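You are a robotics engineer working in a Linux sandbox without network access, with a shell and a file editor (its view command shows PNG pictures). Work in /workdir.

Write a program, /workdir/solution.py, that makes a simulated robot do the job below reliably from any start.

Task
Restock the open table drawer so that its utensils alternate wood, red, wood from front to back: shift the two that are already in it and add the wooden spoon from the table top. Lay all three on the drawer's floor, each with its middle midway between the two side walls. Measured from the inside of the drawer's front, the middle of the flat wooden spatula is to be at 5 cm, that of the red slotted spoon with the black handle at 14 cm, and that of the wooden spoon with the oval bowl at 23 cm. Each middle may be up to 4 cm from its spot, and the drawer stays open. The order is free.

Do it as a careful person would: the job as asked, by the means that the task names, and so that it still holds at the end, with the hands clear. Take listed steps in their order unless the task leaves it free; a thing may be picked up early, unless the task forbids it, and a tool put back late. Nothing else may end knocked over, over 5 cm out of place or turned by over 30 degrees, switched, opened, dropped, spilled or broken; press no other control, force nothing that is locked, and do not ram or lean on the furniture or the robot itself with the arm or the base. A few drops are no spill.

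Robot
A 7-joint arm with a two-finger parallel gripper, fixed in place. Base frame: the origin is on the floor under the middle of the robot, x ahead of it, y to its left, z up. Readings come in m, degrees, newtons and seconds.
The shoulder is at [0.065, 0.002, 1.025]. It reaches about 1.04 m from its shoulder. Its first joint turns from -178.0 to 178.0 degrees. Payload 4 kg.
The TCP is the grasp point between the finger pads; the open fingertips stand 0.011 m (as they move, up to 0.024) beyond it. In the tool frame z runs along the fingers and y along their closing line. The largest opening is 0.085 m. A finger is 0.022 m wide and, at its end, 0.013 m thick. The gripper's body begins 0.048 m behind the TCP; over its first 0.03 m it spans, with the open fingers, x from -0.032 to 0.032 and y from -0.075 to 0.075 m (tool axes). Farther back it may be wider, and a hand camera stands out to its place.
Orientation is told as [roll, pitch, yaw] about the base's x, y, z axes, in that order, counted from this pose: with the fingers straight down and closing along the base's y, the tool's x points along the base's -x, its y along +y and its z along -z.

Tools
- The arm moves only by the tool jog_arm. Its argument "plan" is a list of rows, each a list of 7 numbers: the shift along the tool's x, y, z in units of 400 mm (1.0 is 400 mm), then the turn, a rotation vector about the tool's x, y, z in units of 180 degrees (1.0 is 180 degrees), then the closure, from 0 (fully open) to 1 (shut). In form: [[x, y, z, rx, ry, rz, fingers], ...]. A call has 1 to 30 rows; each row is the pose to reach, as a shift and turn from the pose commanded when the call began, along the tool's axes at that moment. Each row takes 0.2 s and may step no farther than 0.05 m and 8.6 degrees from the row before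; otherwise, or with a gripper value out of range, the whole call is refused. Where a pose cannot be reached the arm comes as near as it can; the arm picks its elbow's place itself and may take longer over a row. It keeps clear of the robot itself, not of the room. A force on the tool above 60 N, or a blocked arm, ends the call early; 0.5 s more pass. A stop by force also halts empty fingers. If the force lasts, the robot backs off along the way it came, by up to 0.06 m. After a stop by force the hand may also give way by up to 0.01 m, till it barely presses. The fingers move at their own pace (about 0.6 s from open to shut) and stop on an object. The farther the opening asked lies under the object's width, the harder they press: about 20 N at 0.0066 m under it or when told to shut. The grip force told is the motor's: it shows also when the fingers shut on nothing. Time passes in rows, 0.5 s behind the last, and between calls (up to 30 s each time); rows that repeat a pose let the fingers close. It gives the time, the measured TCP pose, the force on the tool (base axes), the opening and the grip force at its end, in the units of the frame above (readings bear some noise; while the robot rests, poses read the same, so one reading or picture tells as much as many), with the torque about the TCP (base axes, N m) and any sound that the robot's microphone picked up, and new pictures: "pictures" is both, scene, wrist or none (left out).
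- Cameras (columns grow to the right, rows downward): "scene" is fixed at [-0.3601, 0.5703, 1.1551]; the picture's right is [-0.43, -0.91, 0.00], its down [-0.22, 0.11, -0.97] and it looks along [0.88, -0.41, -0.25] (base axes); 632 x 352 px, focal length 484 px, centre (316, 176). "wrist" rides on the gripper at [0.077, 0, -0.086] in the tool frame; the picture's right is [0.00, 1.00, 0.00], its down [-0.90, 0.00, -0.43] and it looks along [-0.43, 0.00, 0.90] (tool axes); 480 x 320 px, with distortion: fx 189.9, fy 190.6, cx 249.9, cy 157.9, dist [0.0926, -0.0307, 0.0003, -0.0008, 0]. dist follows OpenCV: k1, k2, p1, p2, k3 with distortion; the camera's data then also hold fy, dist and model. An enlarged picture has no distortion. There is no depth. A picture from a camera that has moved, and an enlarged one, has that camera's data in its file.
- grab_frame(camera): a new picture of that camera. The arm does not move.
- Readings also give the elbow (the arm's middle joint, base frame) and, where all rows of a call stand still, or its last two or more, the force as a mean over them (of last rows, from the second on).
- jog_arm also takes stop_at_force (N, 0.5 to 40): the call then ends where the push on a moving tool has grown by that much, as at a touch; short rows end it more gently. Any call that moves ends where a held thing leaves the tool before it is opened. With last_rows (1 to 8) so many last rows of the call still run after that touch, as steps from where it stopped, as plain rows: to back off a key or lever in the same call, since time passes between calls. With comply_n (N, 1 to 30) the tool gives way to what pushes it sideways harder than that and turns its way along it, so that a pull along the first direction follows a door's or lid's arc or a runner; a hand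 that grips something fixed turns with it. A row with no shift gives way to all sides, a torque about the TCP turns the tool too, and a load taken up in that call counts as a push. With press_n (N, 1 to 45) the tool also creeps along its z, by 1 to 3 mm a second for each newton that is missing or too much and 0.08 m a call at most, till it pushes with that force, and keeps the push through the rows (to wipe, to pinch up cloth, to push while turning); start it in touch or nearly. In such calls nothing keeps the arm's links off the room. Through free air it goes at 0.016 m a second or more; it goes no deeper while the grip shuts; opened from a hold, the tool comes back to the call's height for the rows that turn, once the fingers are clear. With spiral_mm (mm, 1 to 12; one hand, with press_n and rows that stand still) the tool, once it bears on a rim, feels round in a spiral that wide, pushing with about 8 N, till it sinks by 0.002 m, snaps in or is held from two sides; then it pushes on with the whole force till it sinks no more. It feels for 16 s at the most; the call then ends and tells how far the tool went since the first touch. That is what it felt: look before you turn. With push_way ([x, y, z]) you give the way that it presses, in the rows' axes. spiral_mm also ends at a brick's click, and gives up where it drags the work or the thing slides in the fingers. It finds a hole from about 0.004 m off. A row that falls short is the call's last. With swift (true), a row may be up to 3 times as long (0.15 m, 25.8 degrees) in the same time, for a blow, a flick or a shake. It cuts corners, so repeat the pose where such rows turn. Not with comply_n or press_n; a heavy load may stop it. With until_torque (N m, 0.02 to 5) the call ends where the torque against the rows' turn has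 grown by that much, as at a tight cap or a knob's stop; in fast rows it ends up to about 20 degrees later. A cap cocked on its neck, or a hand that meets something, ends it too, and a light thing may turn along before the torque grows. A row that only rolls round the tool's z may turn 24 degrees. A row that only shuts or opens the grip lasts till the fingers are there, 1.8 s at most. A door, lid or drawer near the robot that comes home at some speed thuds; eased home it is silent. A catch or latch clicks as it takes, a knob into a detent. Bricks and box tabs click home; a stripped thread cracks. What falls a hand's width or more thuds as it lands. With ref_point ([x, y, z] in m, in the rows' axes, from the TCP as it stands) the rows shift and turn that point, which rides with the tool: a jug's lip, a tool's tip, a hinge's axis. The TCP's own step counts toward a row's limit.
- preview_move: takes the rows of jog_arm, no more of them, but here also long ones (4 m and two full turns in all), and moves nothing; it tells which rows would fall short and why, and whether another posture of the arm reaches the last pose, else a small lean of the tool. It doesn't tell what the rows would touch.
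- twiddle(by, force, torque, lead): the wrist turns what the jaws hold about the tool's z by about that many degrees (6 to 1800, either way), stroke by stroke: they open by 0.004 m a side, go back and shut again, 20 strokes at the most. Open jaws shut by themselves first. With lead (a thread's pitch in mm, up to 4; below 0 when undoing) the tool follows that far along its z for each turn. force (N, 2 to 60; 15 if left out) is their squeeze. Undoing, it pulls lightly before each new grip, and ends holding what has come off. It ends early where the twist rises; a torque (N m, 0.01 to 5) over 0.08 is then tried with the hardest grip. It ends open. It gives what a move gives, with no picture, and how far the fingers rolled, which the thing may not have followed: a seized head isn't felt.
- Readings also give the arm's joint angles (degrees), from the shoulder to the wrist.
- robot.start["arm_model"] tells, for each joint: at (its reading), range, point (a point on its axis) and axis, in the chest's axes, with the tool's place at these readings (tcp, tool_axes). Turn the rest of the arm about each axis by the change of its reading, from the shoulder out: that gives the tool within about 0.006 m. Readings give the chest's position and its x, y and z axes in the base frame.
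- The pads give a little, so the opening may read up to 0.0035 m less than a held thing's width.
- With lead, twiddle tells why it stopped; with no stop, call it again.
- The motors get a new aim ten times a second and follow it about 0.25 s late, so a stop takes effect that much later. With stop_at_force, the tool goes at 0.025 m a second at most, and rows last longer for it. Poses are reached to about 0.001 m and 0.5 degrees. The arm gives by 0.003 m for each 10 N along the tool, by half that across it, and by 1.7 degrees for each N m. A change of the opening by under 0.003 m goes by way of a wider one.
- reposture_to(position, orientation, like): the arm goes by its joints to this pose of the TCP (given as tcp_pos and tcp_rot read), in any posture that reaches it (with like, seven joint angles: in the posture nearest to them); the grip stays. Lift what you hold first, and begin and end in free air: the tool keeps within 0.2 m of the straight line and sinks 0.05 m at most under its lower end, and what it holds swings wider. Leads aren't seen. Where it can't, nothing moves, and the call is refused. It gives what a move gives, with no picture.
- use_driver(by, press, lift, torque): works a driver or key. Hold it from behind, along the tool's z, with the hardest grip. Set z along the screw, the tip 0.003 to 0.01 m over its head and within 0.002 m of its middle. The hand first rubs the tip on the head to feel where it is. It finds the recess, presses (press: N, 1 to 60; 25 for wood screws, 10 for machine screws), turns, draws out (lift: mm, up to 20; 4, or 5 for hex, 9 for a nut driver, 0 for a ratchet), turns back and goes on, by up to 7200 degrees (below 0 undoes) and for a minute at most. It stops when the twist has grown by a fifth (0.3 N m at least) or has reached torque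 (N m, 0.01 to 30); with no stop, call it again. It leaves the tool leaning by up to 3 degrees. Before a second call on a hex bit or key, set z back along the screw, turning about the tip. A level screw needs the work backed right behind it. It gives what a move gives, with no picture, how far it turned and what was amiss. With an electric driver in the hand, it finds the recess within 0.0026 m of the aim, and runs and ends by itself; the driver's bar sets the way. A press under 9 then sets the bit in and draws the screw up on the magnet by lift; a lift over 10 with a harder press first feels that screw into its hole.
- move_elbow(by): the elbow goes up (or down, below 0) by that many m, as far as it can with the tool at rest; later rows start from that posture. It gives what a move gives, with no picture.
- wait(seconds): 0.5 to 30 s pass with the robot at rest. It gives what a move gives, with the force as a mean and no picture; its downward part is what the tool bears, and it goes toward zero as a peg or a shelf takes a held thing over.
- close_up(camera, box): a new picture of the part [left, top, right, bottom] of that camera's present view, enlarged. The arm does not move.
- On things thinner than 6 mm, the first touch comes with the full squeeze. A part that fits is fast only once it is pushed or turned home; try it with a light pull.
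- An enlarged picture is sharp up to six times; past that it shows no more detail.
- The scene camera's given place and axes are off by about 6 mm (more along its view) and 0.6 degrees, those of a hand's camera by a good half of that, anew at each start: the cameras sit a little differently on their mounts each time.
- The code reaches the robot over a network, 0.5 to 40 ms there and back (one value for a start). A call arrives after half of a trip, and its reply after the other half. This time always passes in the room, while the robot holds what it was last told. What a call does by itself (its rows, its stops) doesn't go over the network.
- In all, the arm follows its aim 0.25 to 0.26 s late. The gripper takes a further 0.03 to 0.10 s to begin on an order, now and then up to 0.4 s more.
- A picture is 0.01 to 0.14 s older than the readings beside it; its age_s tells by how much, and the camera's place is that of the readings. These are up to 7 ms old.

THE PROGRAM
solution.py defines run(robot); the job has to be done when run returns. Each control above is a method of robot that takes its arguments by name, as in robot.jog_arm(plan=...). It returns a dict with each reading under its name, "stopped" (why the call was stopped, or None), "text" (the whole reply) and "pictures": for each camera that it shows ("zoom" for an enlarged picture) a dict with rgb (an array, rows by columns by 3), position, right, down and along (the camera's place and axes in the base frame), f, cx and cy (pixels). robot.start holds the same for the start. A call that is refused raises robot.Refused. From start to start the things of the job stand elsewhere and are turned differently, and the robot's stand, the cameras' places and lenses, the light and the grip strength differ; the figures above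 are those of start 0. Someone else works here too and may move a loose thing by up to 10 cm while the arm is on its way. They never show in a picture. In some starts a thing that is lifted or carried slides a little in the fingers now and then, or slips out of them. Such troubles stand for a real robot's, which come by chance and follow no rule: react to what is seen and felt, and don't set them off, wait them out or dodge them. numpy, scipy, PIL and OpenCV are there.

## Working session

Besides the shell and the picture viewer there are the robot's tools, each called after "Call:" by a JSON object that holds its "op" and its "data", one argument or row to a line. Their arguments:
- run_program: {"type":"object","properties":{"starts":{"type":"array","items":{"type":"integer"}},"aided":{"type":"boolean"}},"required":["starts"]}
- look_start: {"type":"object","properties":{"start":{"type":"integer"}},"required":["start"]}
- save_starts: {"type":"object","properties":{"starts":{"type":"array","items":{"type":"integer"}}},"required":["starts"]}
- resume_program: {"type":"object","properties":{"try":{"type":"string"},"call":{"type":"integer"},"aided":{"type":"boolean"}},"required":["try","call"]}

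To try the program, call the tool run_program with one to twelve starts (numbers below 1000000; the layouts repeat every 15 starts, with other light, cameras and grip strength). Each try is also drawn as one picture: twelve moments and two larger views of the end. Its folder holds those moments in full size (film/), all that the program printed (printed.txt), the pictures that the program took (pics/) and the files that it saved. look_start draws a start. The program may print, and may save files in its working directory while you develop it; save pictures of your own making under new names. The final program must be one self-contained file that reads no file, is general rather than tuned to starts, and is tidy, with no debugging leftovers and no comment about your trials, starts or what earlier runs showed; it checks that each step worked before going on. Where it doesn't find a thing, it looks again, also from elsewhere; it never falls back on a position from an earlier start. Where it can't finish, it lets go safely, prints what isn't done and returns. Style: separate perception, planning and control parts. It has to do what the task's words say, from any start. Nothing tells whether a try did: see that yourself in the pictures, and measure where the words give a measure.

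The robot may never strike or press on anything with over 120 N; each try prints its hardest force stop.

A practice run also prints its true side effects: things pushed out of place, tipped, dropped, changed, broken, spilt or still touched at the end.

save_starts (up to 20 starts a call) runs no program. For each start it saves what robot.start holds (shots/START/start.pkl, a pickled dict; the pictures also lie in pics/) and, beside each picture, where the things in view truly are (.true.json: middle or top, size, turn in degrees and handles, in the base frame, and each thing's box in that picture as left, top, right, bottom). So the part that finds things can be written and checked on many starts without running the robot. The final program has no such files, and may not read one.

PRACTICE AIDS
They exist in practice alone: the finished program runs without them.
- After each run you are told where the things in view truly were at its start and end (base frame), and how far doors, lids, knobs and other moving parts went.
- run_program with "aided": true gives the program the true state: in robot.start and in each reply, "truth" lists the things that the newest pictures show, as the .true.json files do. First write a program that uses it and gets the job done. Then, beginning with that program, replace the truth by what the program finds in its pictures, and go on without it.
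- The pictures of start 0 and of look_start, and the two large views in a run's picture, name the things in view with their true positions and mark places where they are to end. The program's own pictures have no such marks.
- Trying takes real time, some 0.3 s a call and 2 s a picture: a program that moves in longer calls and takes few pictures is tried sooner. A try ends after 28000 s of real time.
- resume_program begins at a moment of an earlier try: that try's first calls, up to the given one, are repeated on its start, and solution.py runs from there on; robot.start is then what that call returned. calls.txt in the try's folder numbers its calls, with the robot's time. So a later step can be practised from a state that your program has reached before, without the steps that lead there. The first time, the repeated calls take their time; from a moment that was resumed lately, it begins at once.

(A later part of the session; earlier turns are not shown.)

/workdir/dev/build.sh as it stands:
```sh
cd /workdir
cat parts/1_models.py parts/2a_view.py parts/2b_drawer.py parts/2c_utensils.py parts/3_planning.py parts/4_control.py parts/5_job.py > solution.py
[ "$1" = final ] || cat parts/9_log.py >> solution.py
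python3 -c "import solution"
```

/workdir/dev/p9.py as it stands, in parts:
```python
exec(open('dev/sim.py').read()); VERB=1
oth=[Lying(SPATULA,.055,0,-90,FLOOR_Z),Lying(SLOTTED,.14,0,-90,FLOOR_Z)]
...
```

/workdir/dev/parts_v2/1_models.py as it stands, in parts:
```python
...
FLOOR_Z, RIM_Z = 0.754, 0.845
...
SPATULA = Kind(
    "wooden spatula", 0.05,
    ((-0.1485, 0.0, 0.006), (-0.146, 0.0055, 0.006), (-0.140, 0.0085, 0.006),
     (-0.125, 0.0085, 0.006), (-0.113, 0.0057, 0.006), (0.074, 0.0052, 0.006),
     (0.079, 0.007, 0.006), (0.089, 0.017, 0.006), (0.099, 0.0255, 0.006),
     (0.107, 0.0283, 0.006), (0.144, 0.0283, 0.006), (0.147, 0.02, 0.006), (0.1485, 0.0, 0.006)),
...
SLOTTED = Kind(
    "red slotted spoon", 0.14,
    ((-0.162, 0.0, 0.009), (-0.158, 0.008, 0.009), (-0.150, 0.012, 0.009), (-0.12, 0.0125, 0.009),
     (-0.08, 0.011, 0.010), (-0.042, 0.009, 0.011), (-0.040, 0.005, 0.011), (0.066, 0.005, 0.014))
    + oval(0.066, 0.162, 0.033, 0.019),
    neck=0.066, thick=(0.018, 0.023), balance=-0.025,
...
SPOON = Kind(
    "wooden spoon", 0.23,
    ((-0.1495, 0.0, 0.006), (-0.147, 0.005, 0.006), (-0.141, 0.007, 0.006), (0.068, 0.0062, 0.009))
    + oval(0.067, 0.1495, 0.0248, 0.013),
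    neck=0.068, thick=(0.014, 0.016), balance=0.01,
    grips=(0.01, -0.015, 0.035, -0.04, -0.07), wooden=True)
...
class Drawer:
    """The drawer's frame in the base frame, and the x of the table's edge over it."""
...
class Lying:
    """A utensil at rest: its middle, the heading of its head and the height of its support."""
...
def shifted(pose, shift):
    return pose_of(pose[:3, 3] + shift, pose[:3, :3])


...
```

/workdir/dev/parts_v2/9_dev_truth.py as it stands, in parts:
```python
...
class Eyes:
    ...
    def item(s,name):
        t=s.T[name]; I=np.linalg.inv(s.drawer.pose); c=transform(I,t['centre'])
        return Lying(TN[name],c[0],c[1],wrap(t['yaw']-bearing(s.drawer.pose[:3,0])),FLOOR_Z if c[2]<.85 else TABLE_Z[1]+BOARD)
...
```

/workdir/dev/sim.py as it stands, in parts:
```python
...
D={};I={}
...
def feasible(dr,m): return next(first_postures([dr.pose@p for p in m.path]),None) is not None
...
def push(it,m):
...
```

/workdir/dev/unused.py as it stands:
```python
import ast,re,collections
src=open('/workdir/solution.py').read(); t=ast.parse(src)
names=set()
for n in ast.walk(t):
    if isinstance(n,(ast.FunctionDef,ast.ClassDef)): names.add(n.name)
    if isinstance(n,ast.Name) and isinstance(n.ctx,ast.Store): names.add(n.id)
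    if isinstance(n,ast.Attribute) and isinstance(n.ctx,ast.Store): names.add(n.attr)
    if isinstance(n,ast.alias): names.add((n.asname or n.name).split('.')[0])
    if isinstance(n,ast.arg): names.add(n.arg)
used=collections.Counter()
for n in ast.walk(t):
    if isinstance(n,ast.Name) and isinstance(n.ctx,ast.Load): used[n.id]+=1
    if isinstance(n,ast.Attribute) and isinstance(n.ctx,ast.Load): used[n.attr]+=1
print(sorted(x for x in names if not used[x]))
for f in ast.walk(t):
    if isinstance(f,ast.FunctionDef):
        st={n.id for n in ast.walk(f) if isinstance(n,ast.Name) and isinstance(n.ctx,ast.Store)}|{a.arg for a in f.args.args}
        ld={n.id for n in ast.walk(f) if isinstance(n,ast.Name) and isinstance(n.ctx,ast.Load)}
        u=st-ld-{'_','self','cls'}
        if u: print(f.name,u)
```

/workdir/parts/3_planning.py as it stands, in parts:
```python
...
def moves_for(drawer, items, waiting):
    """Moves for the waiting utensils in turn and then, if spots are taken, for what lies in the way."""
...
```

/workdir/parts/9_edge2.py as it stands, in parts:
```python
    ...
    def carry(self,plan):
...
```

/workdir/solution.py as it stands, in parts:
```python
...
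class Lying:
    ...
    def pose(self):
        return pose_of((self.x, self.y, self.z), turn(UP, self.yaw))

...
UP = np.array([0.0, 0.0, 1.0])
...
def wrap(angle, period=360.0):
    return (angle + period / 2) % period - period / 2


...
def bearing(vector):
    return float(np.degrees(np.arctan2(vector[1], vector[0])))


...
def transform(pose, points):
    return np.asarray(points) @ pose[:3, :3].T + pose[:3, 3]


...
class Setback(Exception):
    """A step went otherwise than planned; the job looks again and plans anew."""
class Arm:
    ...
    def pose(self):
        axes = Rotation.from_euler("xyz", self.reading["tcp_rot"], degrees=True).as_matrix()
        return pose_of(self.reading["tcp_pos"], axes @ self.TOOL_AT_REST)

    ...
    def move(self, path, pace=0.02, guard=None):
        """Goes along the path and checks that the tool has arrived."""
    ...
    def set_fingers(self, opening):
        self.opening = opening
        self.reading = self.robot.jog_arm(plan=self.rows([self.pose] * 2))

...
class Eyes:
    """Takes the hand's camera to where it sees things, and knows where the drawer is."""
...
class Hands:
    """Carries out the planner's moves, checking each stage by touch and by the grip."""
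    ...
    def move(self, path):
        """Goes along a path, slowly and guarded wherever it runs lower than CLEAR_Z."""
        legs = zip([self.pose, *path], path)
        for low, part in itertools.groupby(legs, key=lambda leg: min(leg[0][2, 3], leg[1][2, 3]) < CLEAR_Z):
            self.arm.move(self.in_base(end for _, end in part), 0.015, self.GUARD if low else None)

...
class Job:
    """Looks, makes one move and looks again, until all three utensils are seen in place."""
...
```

Call:
{"op": "run_program", "data": {
  "starts": [402,400,405,408,406],
  "aided": true
}}

```text
start 402: the program ran to its end; ended at 399 s after 142 calls; force stops 0; side effects: none; picture: runs/034_start402/film.png
truly, at the start (base frame, m): wooden spatula middle [0.395, 0.435, 0.759], turned -90.0 degrees; spoon drawer top [0.463, 0.435, 0.754], turned -90.0 degrees; slotted spoon middle [0.54, 0.416, 0.765], turned -91.0 degrees; wooden spoon middle [0.724, 0.173, 0.919], turned -90.0 degrees
truly, at the end (base frame, m): wooden spatula middle [0.319, 0.433, 0.759], turned -90.0 degrees; spoon drawer top [0.463, 0.435, 0.754], turned -90.0 degrees; slotted spoon middle [0.415, 0.428, 0.765], turned -95.0 degrees; wooden spoon middle [0.494, 0.432, 0.761], turned -90.0 degrees; second table drawer middle [0.404, 0.435, 0.782], slid to 0.33 (shut 0.0, open 0.33)
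truly, parts that move: second table drawer slides from 0 (shut) to 330 (open) mm: 330 at the start, 330 to 330 on the way, 330 at the end; third table drawer slides from 0 (shut) to 330 (open) mm: 0 at the start, 0 to 0 on the way, 0 at the end
Looking again: stopped in row 10: the held thing left the tool; the commanded pose is now the measured one
B left at [ 0.299 -0.01   0.931]
Looking again: left on purpose
A stop [ 0.264 -0.008  0.915] [-7.5, -1.4, -0.5] stopped in row 16: the force on the tool changed b
Done. Distances from the spots: wooden spatula 0.7 cm, red slotted spoon 1.3 cm, wooden spoon 0.3 cm.

start 400: the program ran to its end; ended at 467 s after 167 calls; force stops 0; side effects: none; picture: runs/034_start400/film.png
truly, at the start (base frame, m): wooden spatula middle [0.495, 0.235, 0.759], turned -90.0 degrees; spoon drawer top [0.563, 0.235, 0.754], turned -90.0 degrees; slotted spoon middle [0.646, 0.258, 0.765], turned 63.0 degrees; wooden spoon middle [0.824, -0.027, 0.919], turned -90.0 degrees; second table drawer middle [0.504, 0.235, 0.782], slid to 0.33 (shut 0.0, open 0.33)
truly, at the end (base frame, m): wooden spatula middle [0.412, 0.234, 0.759], turned -91.0 degrees; spoon drawer top [0.563, 0.235, 0.754], turned -90.0 degrees; slotted spoon middle [0.501, 0.238, 0.765], turned 90.0 degrees; wooden spoon middle [0.593, 0.234, 0.761], turned -90.0 degrees; second table drawer middle [0.504, 0.235, 0.782], slid to 0.33 (shut 0.0, open 0.33)
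truly, parts that move: second table drawer slides from 0 (shut) to 330 (open) mm: 330 at the start, 330 to 330 on the way, 330 at the end; third table drawer slides from 0 (shut) to 330 (open) mm: 0 at the start, 0 to 0 on the way, 0 at the end
Looking again: the wooden spatula isn't where it was
B left at [0.305 0.028 0.931]
Looking again: left on purpose
A stop [ 0.263 -0.009  0.913] [-11.3, -1.1, -3.2] stopped in row 16: the force on the tool changed b
Done. Distances from the spots: wooden spatula 0.1 cm, red slotted spoon 0.3 cm, wooden spoon 0.2 cm.

start 405: the program ran to its end; ended at 457 s after 163 calls; force stops 0; side effects: none; picture: runs/034_start405/film.png
truly, at the start (base frame, m): wooden spatula middle [0.396, 0.304, 0.759], turned -45.0 degrees; spoon drawer top [0.444, 0.352, 0.754], turned -45.0 degrees; slotted spoon middle [0.536, 0.439, 0.765], turned -70.0 degrees; wooden spoon middle [0.814, 0.352, 0.919], turned -45.0 degrees; second table drawer middle [0.402, 0.31, 0.782], slid to 0.33 (shut 0.0, open 0.33)
truly, at the end (base frame, m): wooden spatula middle [0.341, 0.249, 0.759], turned -45.0 degrees; spoon drawer top [0.444, 0.352, 0.754], turned -45.0 degrees; slotted spoon middle [0.402, 0.308, 0.765], turned -45.0 degrees; wooden spoon middle [0.467, 0.367, 0.761], turned -44.0 degrees; second table drawer middle [0.402, 0.31, 0.782], slid to 0.33 (shut 0.0, open 0.33)
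truly, parts that move: second table drawer slides from 0 (shut) to 330 (open) mm: 330 at the start, 330 to 330 on the way, 330 at the end; third table drawer slides from 0 (shut) to 330 (open) mm: 0 at the start, 0 to 0 on the way, 0 at the end
Looking again: the wooden spatula isn't where it was
B left at [ 0.297 -0.008  0.931]
Looking again: left on purpose
A stop [ 0.264 -0.009  0.915] [-10.0, -9.3, -1.0] stopped in row 16: the force on the tool changed b
Done. Distances from the spots: wooden spatula 0.5 cm, red slotted spoon 0.2 cm, wooden spoon 0.6 cm.

start 408: the program ran to its end; ended at 574 s after 263 calls; force stops 0; side effects: none; picture: runs/034_start408/film.png
truly, at the start (base frame, m): wooden spatula middle [0.395, 0.535, 0.759], turned -90.0 degrees; spoon drawer top [0.463, 0.535, 0.754], turned -90.0 degrees; slotted spoon middle [0.55, 0.551, 0.765], turned -105.0 degrees; wooden spoon middle [0.724, 0.273, 0.919], turned -90.0 degrees; worn chopping board middle [0.724, 0.273, 0.906], turned -93.0 degrees; third table drawer middle [0.734, -0.04, 0.782], slid to 0.0 (shut 0.0, open 0.33)
truly, at the end (base frame, m): wooden spatula middle [0.317, 0.534, 0.759], turned -91.0 degrees; spoon drawer top [0.463, 0.535, 0.754], turned -90.0 degrees; slotted spoon middle [0.4, 0.535, 0.765], turned -90.0 degrees; wooden spoon middle [0.486, 0.53, 0.761], turned -90.0 degrees; second table drawer middle [0.404, 0.535, 0.782], slid to 0.33 (shut 0.0, open 0.33)
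truly, parts that move: third table drawer slides from 0 (shut) to 330 (open) mm: 0 at the start, 0 to 0 on the way, 0 at the end; second table drawer slides from 0 (shut) to 330 (open) mm: 330 at the start, 330 to 330 on the way, 330 at the end
Looking again: the wooden spoon isn't where it was
Looking again: the arm fell short of a pose
Looking again: the fingers don't hold the wooden spoon
Looking again: the fingers don't hold the wooden spoon
Looking again: the arm fell short of a pose
B left at [0.304 0.023 0.931]
Looking again: left on purpose
A stop [ 0.29  -0.017  0.929] [-0.5, -1.0, 0.5] stopped in row 6: the force on the tool changed by
Done. Distances from the spots: wooden spatula 0.5 cm, red slotted spoon 0.3 cm, wooden spoon 0.7 cm.

start 406: the program ran to its end; ended at 364 s after 150 calls; force stops 0; side effects: none; picture: runs/034_start406/film.png
truly, at the start (base frame, m): wooden spatula middle [0.587, 0.241, 0.759], turned -135.0 degrees; spoon drawer top [0.635, 0.192, 0.754], turned -135.0 degrees; slotted spoon middle [0.682, 0.143, 0.765], turned -143.0 degrees; wooden spoon middle [0.634, -0.178, 0.919], turned -135.0 degrees; worn chopping board middle [0.634, -0.178, 0.906], turned -138.0 degrees
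truly, at the end (base frame, m): wooden spatula middle [0.532, 0.295, 0.759], turned -135.0 degrees; spoon drawer top [0.635, 0.192, 0.754], turned -135.0 degrees; slotted spoon middle [0.592, 0.238, 0.765], turned -134.0 degrees; wooden spoon middle [0.652, 0.168, 0.761], turned -135.0 degrees; second table drawer middle [0.593, 0.234, 0.782], slid to 0.33 (shut 0.0, open 0.33)
truly, parts that move: second table drawer slides from 0 (shut) to 330 (open) mm: 330 at the start, 330 to 330 on the way, 330 at the end; third table drawer slides from 0 (shut) to 330 (open) mm: 0 at the start, 0 to 0 on the way, 0 at the end
B left at [ 0.294 -0.003  0.931]
Looking again: left on purpose
A stop [ 0.294 -0.011  0.949] [-0.5, 2.8, -0.6] stopped in row 5: the held thing left the tool; th
Looking again: stopped in row 5: the held thing left the tool; the commanded pose is now the measured one
Done. Distances from the spots: wooden spatula 0.6 cm, red slotted spoon 0.6 cm, wooden spoon 0.3 cm.
```

```bash
cd /workdir && grep -vE "swing|^[0-9]+ go " runs/034_start408/dbg.txt | sed -n '14,90p' | cut -c1-230; ls runs/034_start408/pics | grep wrist.png | xargs
```

```text
128 find_in_drawer  -> [<n spatula 0.055 -0.001 -90.4 z0.754>c0.63/1.00, <ted spoon 0.184 0.007 -66.0 z0.754>c0.71/1.00] (5.1s)
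do Transfer <ted spoon 0.184 0.007 -66.0 z0.754> g[[0.08, 0.035, -0.996], [0.158, 0.061, 0.78]] p[[0.087, 0.0, -0.996], [0.139, 0.06, 0.78]]
158 feel_down  -> -0.0006 (0.0s)
159 is_still_there  -> True (0.6s)
160 grasp  -> None (0.6s) 0.0204
166 feel_down  -> -0.0005 (0.0s)
176 do  -> True (0.7s)
181 find_in_drawer  -> [<n spatula 0.055 0.001 -90.4 z0.754>c0.64/1.00, <ted spoon 0.137 0.002 -90.3 z0.754>c0.78/1.00] (5.8s)
194 find_on_table  -> <den spoon 0.460 -0.257 -90.1 z0.911> (3.1s)
200 find_on_table  -> <den spoon 0.462 -0.260 -89.7 z0.911> (2.7s)
do Transfer <den spoon 0.462 -0.260 -89.7 z0.911> g[[0.174, 0.001, -0.985], [0.459, -0.27, 0.938]] p[[0.342, 0.0, -0.94], [0.218, -0.01, 0.786]]
218 feel_down  -> -0.0004 (0.0s)
218 is_still_there  -> False (0.4s)
grasp SETBACK the wooden spoon isn't where it was [-0.3, 0.1, -0.2] 0.0407
do SETBACK the wooden spoon isn't where it was [-0.3, 0.2, -0.2] 0.0407
229 find_in_drawer  -> [<n spatula 0.055 0.000 -90.4 z0.754>c0.65/1.00, <ted spoon 0.138 0.002 -90.4 z0.754>c0.77/1.00] (3.6s)
239 find_on_table  -> <den spoon 0.379 -0.263 -96.7 z0.911> (2.1s)
244 find_on_table  -> <den spoon 0.379 -0.279 -95.6 z0.911> (2.3s)
do Transfer <den spoon 0.379 -0.279 -95.6 z0.911> g[[0.0, 0.0, -1.0], [0.378, -0.289, 0.935]] p[[0.342, 0.0, -0.94], [0.218, -0.01, 0.786]]
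262 feel_down  -> 0.0005 (0.0s)
262 is_still_there  -> True (0.5s)
264 grasp  -> None (0.5s) 0.011
277 feel_down  -> 0.1469 (0.0s)
do SETBACK the arm fell short of a pose [-0.3, 0.0, 0.7] 0.0248
287 find_in_drawer  -> [<n spatula 0.055 -0.000 -90.4 z0.754>c0.64/1.00, <ted spoon 0.137 0.002 -90.3 z0.754>c0.78/1.00] (5.4s)
299 find_on_table  -> <den spoon 0.320 -0.063 -95.0 z0.911> (2.5s)
304 find_on_table  -> <den spoon 0.320 -0.062 -96.9 z0.911> (2.4s)
do Transfer <den spoon 0.320 -0.062 -96.9 z0.911> g[[0.031, 0.257, -0.966], [0.318, -0.077, 0.937]] p[[0.33, 0.259, -0.908], [0.218, -0.017, 0.788]]
321 feel_down  -> 0.0005 (0.0s)
322 is_still_there  -> True (0.5s)
grasp SETBACK the fingers don't hold the wooden spoon [0.6, 0.3, 1.4] 0.0001
do SETBACK the fingers don't hold the wooden spoon [-1.2, 0.4, -0.7] 0.0249
333 find_in_drawer  -> [<n spatula 0.055 -0.000 -90.4 z0.754>c0.64/1.00, <ted spoon 0.137 0.002 -90.3 z0.754>c0.77/1.00] (4.8s)
345 find_on_table  -> <den spoon 0.319 -0.062 -95.5 z0.911> (2.2s)
349 find_on_table  -> <den spoon 0.319 -0.061 -97.3 z0.911> (2.9s)
do Transfer <den spoon 0.319 -0.061 -97.3 z0.911> g[[0.033, 0.257, -0.966], [0.317, -0.076, 0.937]] p[[0.33, 0.259, -0.908], [0.218, -0.017, 0.788]]
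367 feel_down  -> -0.0044 (0.0s)
368 is_still_there  -> True (0.4s)
grasp SETBACK the fingers don't hold the wooden spoon [1.2, -0.7, 2.5] 0.0
do SETBACK the fingers don't hold the wooden spoon [-0.3, -0.2, -0.2] 0.0248
380 find_in_drawer  -> [<n spatula 0.055 -0.000 -90.3 z0.754>c0.65/1.00, <ted spoon 0.138 0.002 -90.4 z0.754>c0.78/1.00] (5.4s)
392 find_on_table  -> <den spoon 0.306 -0.058 -96.2 z0.911> (3.0s)
398 find_on_table  -> <den spoon 0.305 -0.059 -96.9 z0.911> (2.8s)
do Transfer <den spoon 0.305 -0.059 -96.9 z0.911> g[[0.087, -0.01, -0.996], [0.302, -0.068, 0.937]] p[[0.342, 0.0, -0.94], [0.218, -0.01, 0.786]]
416 feel_down  -> -0.0152 (0.0s)
417 is_still_there  -> True (0.6s)
419 grasp  -> None (0.7s) 0.0111
425 feel_down  -> 0.1398 (0.0s)
do SETBACK the arm fell short of a pose [-0.8, 0.4, 0.8] 0.0245
436 find_in_drawer  -> [<n spatula 0.055 0.000 -90.5 z0.754>c0.63/1.00, <ted spoon 0.137 0.002 -90.3 z0.754>c0.77/1.00] (5.8s)
448 find_on_table  -> <den spoon 0.303 -0.021 -97.0 z0.911> (3.2s)
454 find_on_table  -> <den spoon 0.302 -0.025 -97.7 z0.911> (3.1s)
do Transfer <den spoon 0.302 -0.025 -97.7 z0.911> g[[0.035, 0.256, -0.966], [0.3, -0.04, 0.937]] p[[0.33, 0.259, -0.908], [0.218, -0.017, 0.788]]
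473 feel_down  -> -0.0105 (0.0s)
474 is_still_there  -> True (0.6s)
476 grasp  -> None (0.7s) 0.0112
482 feel_down  -> 0.1393 (0.0s)
do SETBACK left on purpose [-0.9, -0.7, 0.2] 0.0249
492 find_in_drawer  -> [<n spatula 0.055 0.000 -90.4 z0.754>c0.64/1.00, <ted spoon 0.138 0.002 -90.4 z0.754>c0.78/1.00] (5.2s)
504 find_on_table  -> <den spoon 0.305 0.025 -98.8 z0.911> (2.1s)
509 find_on_table  -> <den spoon 0.304 0.024 -98.7 z0.911> (3.5s)
do Transfer <den spoon 0.304 0.024 -98.7 z0.911> g[[0.123, 0.243, -0.962], [0.3, 0.009, 0.939]] p[[0.33, 0.259, -0.908], [0.218, -0.017, 0.788]]
528 feel_down  -> -0.0155 (0.0s)
529 is_still_there  -> True (0.4s)
531 grasp  -> None (0.4s) 0.0111
552 feel_down  -> -0.0009 (0.0s)
562 do  -> True (0.5s)
566 find_in_drawer  -> [<n spatula 0.055 0.000 -90.5 z0.754>c0.63/1.00, <ted spoon 0.137 0.002 -90.3 z0.754>c0.78/1.00, <den spoon 0.224 -0.004 -90.3 z0.754>c0.68/1.00] (5.9s)
574 drawer_is_open  -> True (0.2s)
000_wrist.png 005_wrist.png 010_wrist.png 025_wrist.png 071_wrist.png 102_wrist.png 128_wrist.png 158_wrist.png 186_wrist.png 213_wrist.png 245_wrist.png 276_wrist.png 298_wrist.png
```

```bash
cd /workdir && cat > dev/q11.py <<'EOF'
exec(open('dev/sim.py').read())
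for n in range(15):
    dr=Drawer(D[n],.285); items=[Lying(SPATULA,.055,0,-90,FLOOR_Z),Lying(SLOTTED,.14,0,-90,FLOOR_Z)]
    sp=Lying(SPOON,.461,-.262,-90,.911); s=''
    for k in range(4):
        m=next((m for m in moves_for(dr,items+[sp],[sp]) if feasible(dr,m)),None)
        if m is None: s+=' none'; break
        if isinstance(m,Transfer):
            s+=' T '+str([tuple((p@np.linalg.inv(m.contact)@sp.pose)[:2,3].round(3).tolist()) for p in m.carry[:4]]); break
        st=(m.pull[-1][:3,3]-m.pull[0][:3,3]); new=push(replace(sp,x=sp.x-.2,y=sp.y+.26),replace(m,pull=[shifted(p,(-.2,.26,0)) for p in m.pull])); sp=replace(new,x=new.x+.2,y=new.y-.26); s+=' rake->%.3f %.3f %.0f'%(sp.x,sp.y,sp.yaw)
    print(n,s,flush=True)
EOF
python3 dev/q11.py
```

```text
0  rake->0.364 -0.261 -90 T [(0.364, -0.261), (0.364, -0.261), (0.404, 0.001), (0.324, 0.001)]
1  T [(0.461, -0.262), (0.395, -0.262), (0.403, 0.0), (0.323, 0.0)]
2  T [(0.461, -0.262), (0.395, -0.262), (0.403, 0.0), (0.323, 0.0)]
3  T [(0.461, -0.262), (0.348, -0.262), (0.353, 0.0), (0.323, 0.0)]
4  T [(0.461, -0.262), (0.395, -0.262), (0.404, -0.002), (0.324, -0.002)]
5  T [(0.461, -0.262), (0.395, -0.262), (0.403, 0.0), (0.323, 0.0)]
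6  T [(0.461, -0.262), (0.395, -0.262), (0.403, 0.0), (0.323, 0.0)]
7  T [(0.461, -0.262), (0.395, -0.262), (0.403, 0.0), (0.323, 0.0)]
8  T [(0.461, -0.262), (0.395, -0.262), (0.403, 0.0), (0.323, 0.0)]
9  T [(0.461, -0.262), (0.397, -0.262), (0.403, 0.0), (0.323, 0.0)]
10  rake->0.364 -0.261 -90 T [(0.364, -0.261), (0.364, -0.261), (0.403, -0.0), (0.323, -0.0)]
11  T [(0.461, -0.262), (0.395, -0.262), (0.403, 0.0), (0.323, 0.0)]
12  T [(0.461, -0.262), (0.397, -0.262), (0.403, 0.0), (0.323, 0.0)]
13  T [(0.461, -0.262), (0.398, -0.262), (0.403, 0.0), (0.323, 0.0)]
14  T [(0.461, -0.262), (0.395, -0.262), (0.403, 0.0), (0.323, 0.0)]
```

```bash
cd /workdir && cat > parts/9_edge3.py <<'EOF'


# ---- dev scenario: only the spoon; let it go beside the board's front edge ----
_run2=run
def run(robot):
    seed=int(abs(robot.start['pictures']['wrist']['rgb'].astype(int).sum())); rng=np.random.default_rng(seed)
    todo=['C']; g=open('truth.txt','w')
    ca,cu=Hands.carry,Eyes.close_up
    def carry(self,plan):
        if plan.item.in_drawer or not todo: return ca(self,plan)
        a=shifted(plan.contact,.013*UP); mid=(a@np.linalg.inv(plan.contact)@plan.item.pose)[:3,3]
        b=shifted(a,(rng.uniform(.325,.345)-mid[0],0,0)); c=shifted(b,(0,-mid[1]+rng.uniform(-.25,-.12),0))
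        self.move([a,b,c]); todo.pop()
        print('C left at',(c@np.linalg.inv(plan.contact)@plan.item.pose)[:3,3].round(3))
        self.arm.set_fingers(.035); self.arm.set_fingers(0.0)
        raise Setback('left on purpose')
    def close_up(self,corners):
        v=cu(self,corners)
        if corners[0][2]>.85:
            T=self.robot.grab_frame(camera='wrist').get('truth') or []
            T=T['things'] if isinstance(T,dict) else T
            into=np.linalg.inv(self.drawer.pose)
            g.write('%.0f truth '%self.arm.reading['time_s']+' '.join('<%s %s %.1f>'%(t['name'][-9:],transform(into,t['centre']).round(3),wrap(t['yaw']-bearing(self.drawer.pose[:3,0]))) for t in T if t['name'] in ('worn chopping board','wooden spoon'))+'\n'); g.flush()
        return v
    Hands.carry,Eyes.close_up=carry,close_up
    most=Job.MOST_LOOKS; Job.MOST_LOOKS=16
    try: _run2(robot)
    finally: Hands.carry,Eyes.close_up=ca,cu; Job.MOST_LOOKS=most
EOF
sh dev/build.sh && cat parts/9_edge3.py >> solution.py && python3 -c "import solution"
```

```text
(no output)
```

Call:
{"op": "run_program", "data": {
  "starts": [408,404,407,411],
  "aided": true
}}

```text
start 408: the program ran to its end; ended at 326 s after 133 calls; force stops 0; side effects: none; picture: runs/035_start408/film.png
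truly, at the start (base frame, m): wooden spatula middle [0.395, 0.535, 0.759], turned -90.0 degrees; spoon drawer top [0.463, 0.535, 0.754], turned -90.0 degrees; slotted spoon middle [0.55, 0.551, 0.765], turned -105.0 degrees; wooden spoon middle [0.724, 0.273, 0.919], turned -90.0 degrees; worn chopping board middle [0.724, 0.273, 0.906], turned -93.0 degrees; third table drawer middle [0.734, -0.04, 0.782], slid to 0.0 (shut 0.0, open 0.33)
truly, at the end (base frame, m): wooden spatula middle [0.319, 0.534, 0.759], turned -91.0 degrees; spoon drawer top [0.463, 0.535, 0.754], turned -90.0 degrees; slotted spoon middle [0.401, 0.535, 0.765], turned -89.0 degrees; wooden spoon middle [0.492, 0.533, 0.761], turned -90.0 degrees; second table drawer middle [0.404, 0.535, 0.782], slid to 0.33 (shut 0.0, open 0.33)
truly, parts that move: third table drawer slides from 0 (shut) to 330 (open) mm: 0 at the start, 0 to 0 on the way, 0 at the end; second table drawer slides from 0 (shut) to 330 (open) mm: 330 at the start, 330 to 330 on the way, 330 at the end
C left at [ 0.337 -0.197  0.924]
Looking again: left on purpose
Done. Distances from the spots: wooden spatula 0.7 cm, red slotted spoon 0.3 cm, wooden spoon 0.2 cm.

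start 404: the program ran to its end; ended at 364 s after 164 calls; force stops 0; side effects: none; picture: runs/035_start404/film.png
truly, at the start (base frame, m): wooden spatula middle [0.145, 0.585, 0.759], turned -90.0 degrees; spoon drawer top [0.213, 0.585, 0.754], turned -90.0 degrees; slotted spoon middle [0.276, 0.623, 0.765], turned 111.0 degrees; wooden spoon middle [0.474, 0.323, 0.919], turned -90.0 degrees; second table drawer middle [0.154, 0.585, 0.782], slid to 0.33 (shut 0.0, open 0.33); worn chopping board middle [0.474, 0.323, 0.906], turned -93.0 degrees
truly, at the end (base frame, m): wooden spatula middle [0.071, 0.581, 0.759], turned -90.0 degrees; spoon drawer top [0.213, 0.585, 0.754], turned -90.0 degrees; slotted spoon middle [0.151, 0.58, 0.765], turned 90.0 degrees; wooden spoon middle [0.24, 0.584, 0.761], turned -89.0 degrees; second table drawer middle [0.154, 0.585, 0.782], slid to 0.33 (shut 0.0, open 0.33)
truly, parts that move: second table drawer slides from 0 (shut) to 330 (open) mm: 330 at the start, 330 to 330 on the way, 330 at the end; third table drawer slides from 0 (shut) to 330 (open) mm: 0 at the start, 0 to 0 on the way, 0 at the end
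Looking again: the wooden spoon isn't where it was
C left at [ 0.343 -0.244  0.924]
Looking again: left on purpose
Done. Distances from the spots: wooden spatula 0.9 cm, red slotted spoon 0.3 cm, wooden spoon 0.3 cm.

start 407: the program ran to its end; ended at 438 s after 169 calls; force stops 0; side effects: none; picture: runs/035_start407/film.png
truly, at the start (base frame, m): wooden spatula middle [0.445, 0.311, 0.759], turned -135.0 degrees; spoon drawer top [0.494, 0.263, 0.754], turned -135.0 degrees; slotted spoon middle [0.567, 0.194, 0.765], turned 14.0 degrees; wooden spoon middle [0.493, -0.107, 0.919], turned -135.0 degrees; worn chopping board middle [0.493, -0.107, 0.906], turned -138.0 degrees; non-slip mat middle [0.598, -0.049, 0.901], turned -130.0 degrees
truly, at the end (base frame, m): wooden spatula middle [0.386, 0.367, 0.759], turned -137.0 degrees; spoon drawer top [0.494, 0.263, 0.754], turned -135.0 degrees; slotted spoon middle [0.454, 0.312, 0.765], turned 45.0 degrees; wooden spoon middle [0.517, 0.242, 0.761], turned -135.0 degrees; second table drawer middle [0.452, 0.305, 0.782], slid to 0.33 (shut 0.0, open 0.33)
truly, parts that move: second table drawer slides from 0 (shut) to 330 (open) mm: 330 at the start, 330 to 330 on the way, 330 at the end; tortilla press lever turns from -1 (shut) to 112 (open) degrees: 112 at the start, 112 to 112 on the way, 112 at the end; third table drawer slides from 0 (shut) to 330 (open) mm: 0 at the start, 0 to 0 on the way, 0 at the end
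Looking again: the wooden spoon isn't where it was
C left at [ 0.338 -0.171  0.924]
Looking again: left on purpose
Done. Distances from the spots: wooden spatula 0.2 cm, red slotted spoon 0.8 cm, wooden spoon 0.4 cm.

start 411: the program ran to its end; ended at 351 s after 154 calls; force stops 0; side effects: none; picture: runs/035_start411/film.png
truly, at the start (base frame, m): wooden spatula middle [0.195, 0.585, 0.759], turned -90.0 degrees; spoon drawer top [0.263, 0.585, 0.754], turned -90.0 degrees; slotted spoon middle [0.359, 0.597, 0.765], turned 93.0 degrees; wooden spoon middle [0.524, 0.323, 0.919], turned -90.0 degrees
truly, at the end (base frame, m): wooden spatula middle [0.12, 0.584, 0.759], turned -90.0 degrees; spoon drawer top [0.263, 0.585, 0.754], turned -90.0 degrees; slotted spoon middle [0.203, 0.587, 0.765], turned 90.0 degrees; wooden spoon middle [0.29, 0.585, 0.761], turned -89.0 degrees; second table drawer middle [0.204, 0.585, 0.782], slid to 0.33 (shut 0.0, open 0.33)
truly, parts that move: second table drawer slides from 0 (shut) to 330 (open) mm: 330 at the start, 330 to 330 on the way, 330 at the end; third table drawer slides from 0 (shut) to 330 (open) mm: 0 at the start, 0 to 0 on the way, 0 at the end
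Looking again: the wooden spatula isn't where it was
C left at [ 0.344 -0.169  0.924]
Looking again: left on purpose
Done. Distances from the spots: wooden spatula 0.8 cm, red slotted spoon 0.4 cm, wooden spoon 0.2 cm.
```

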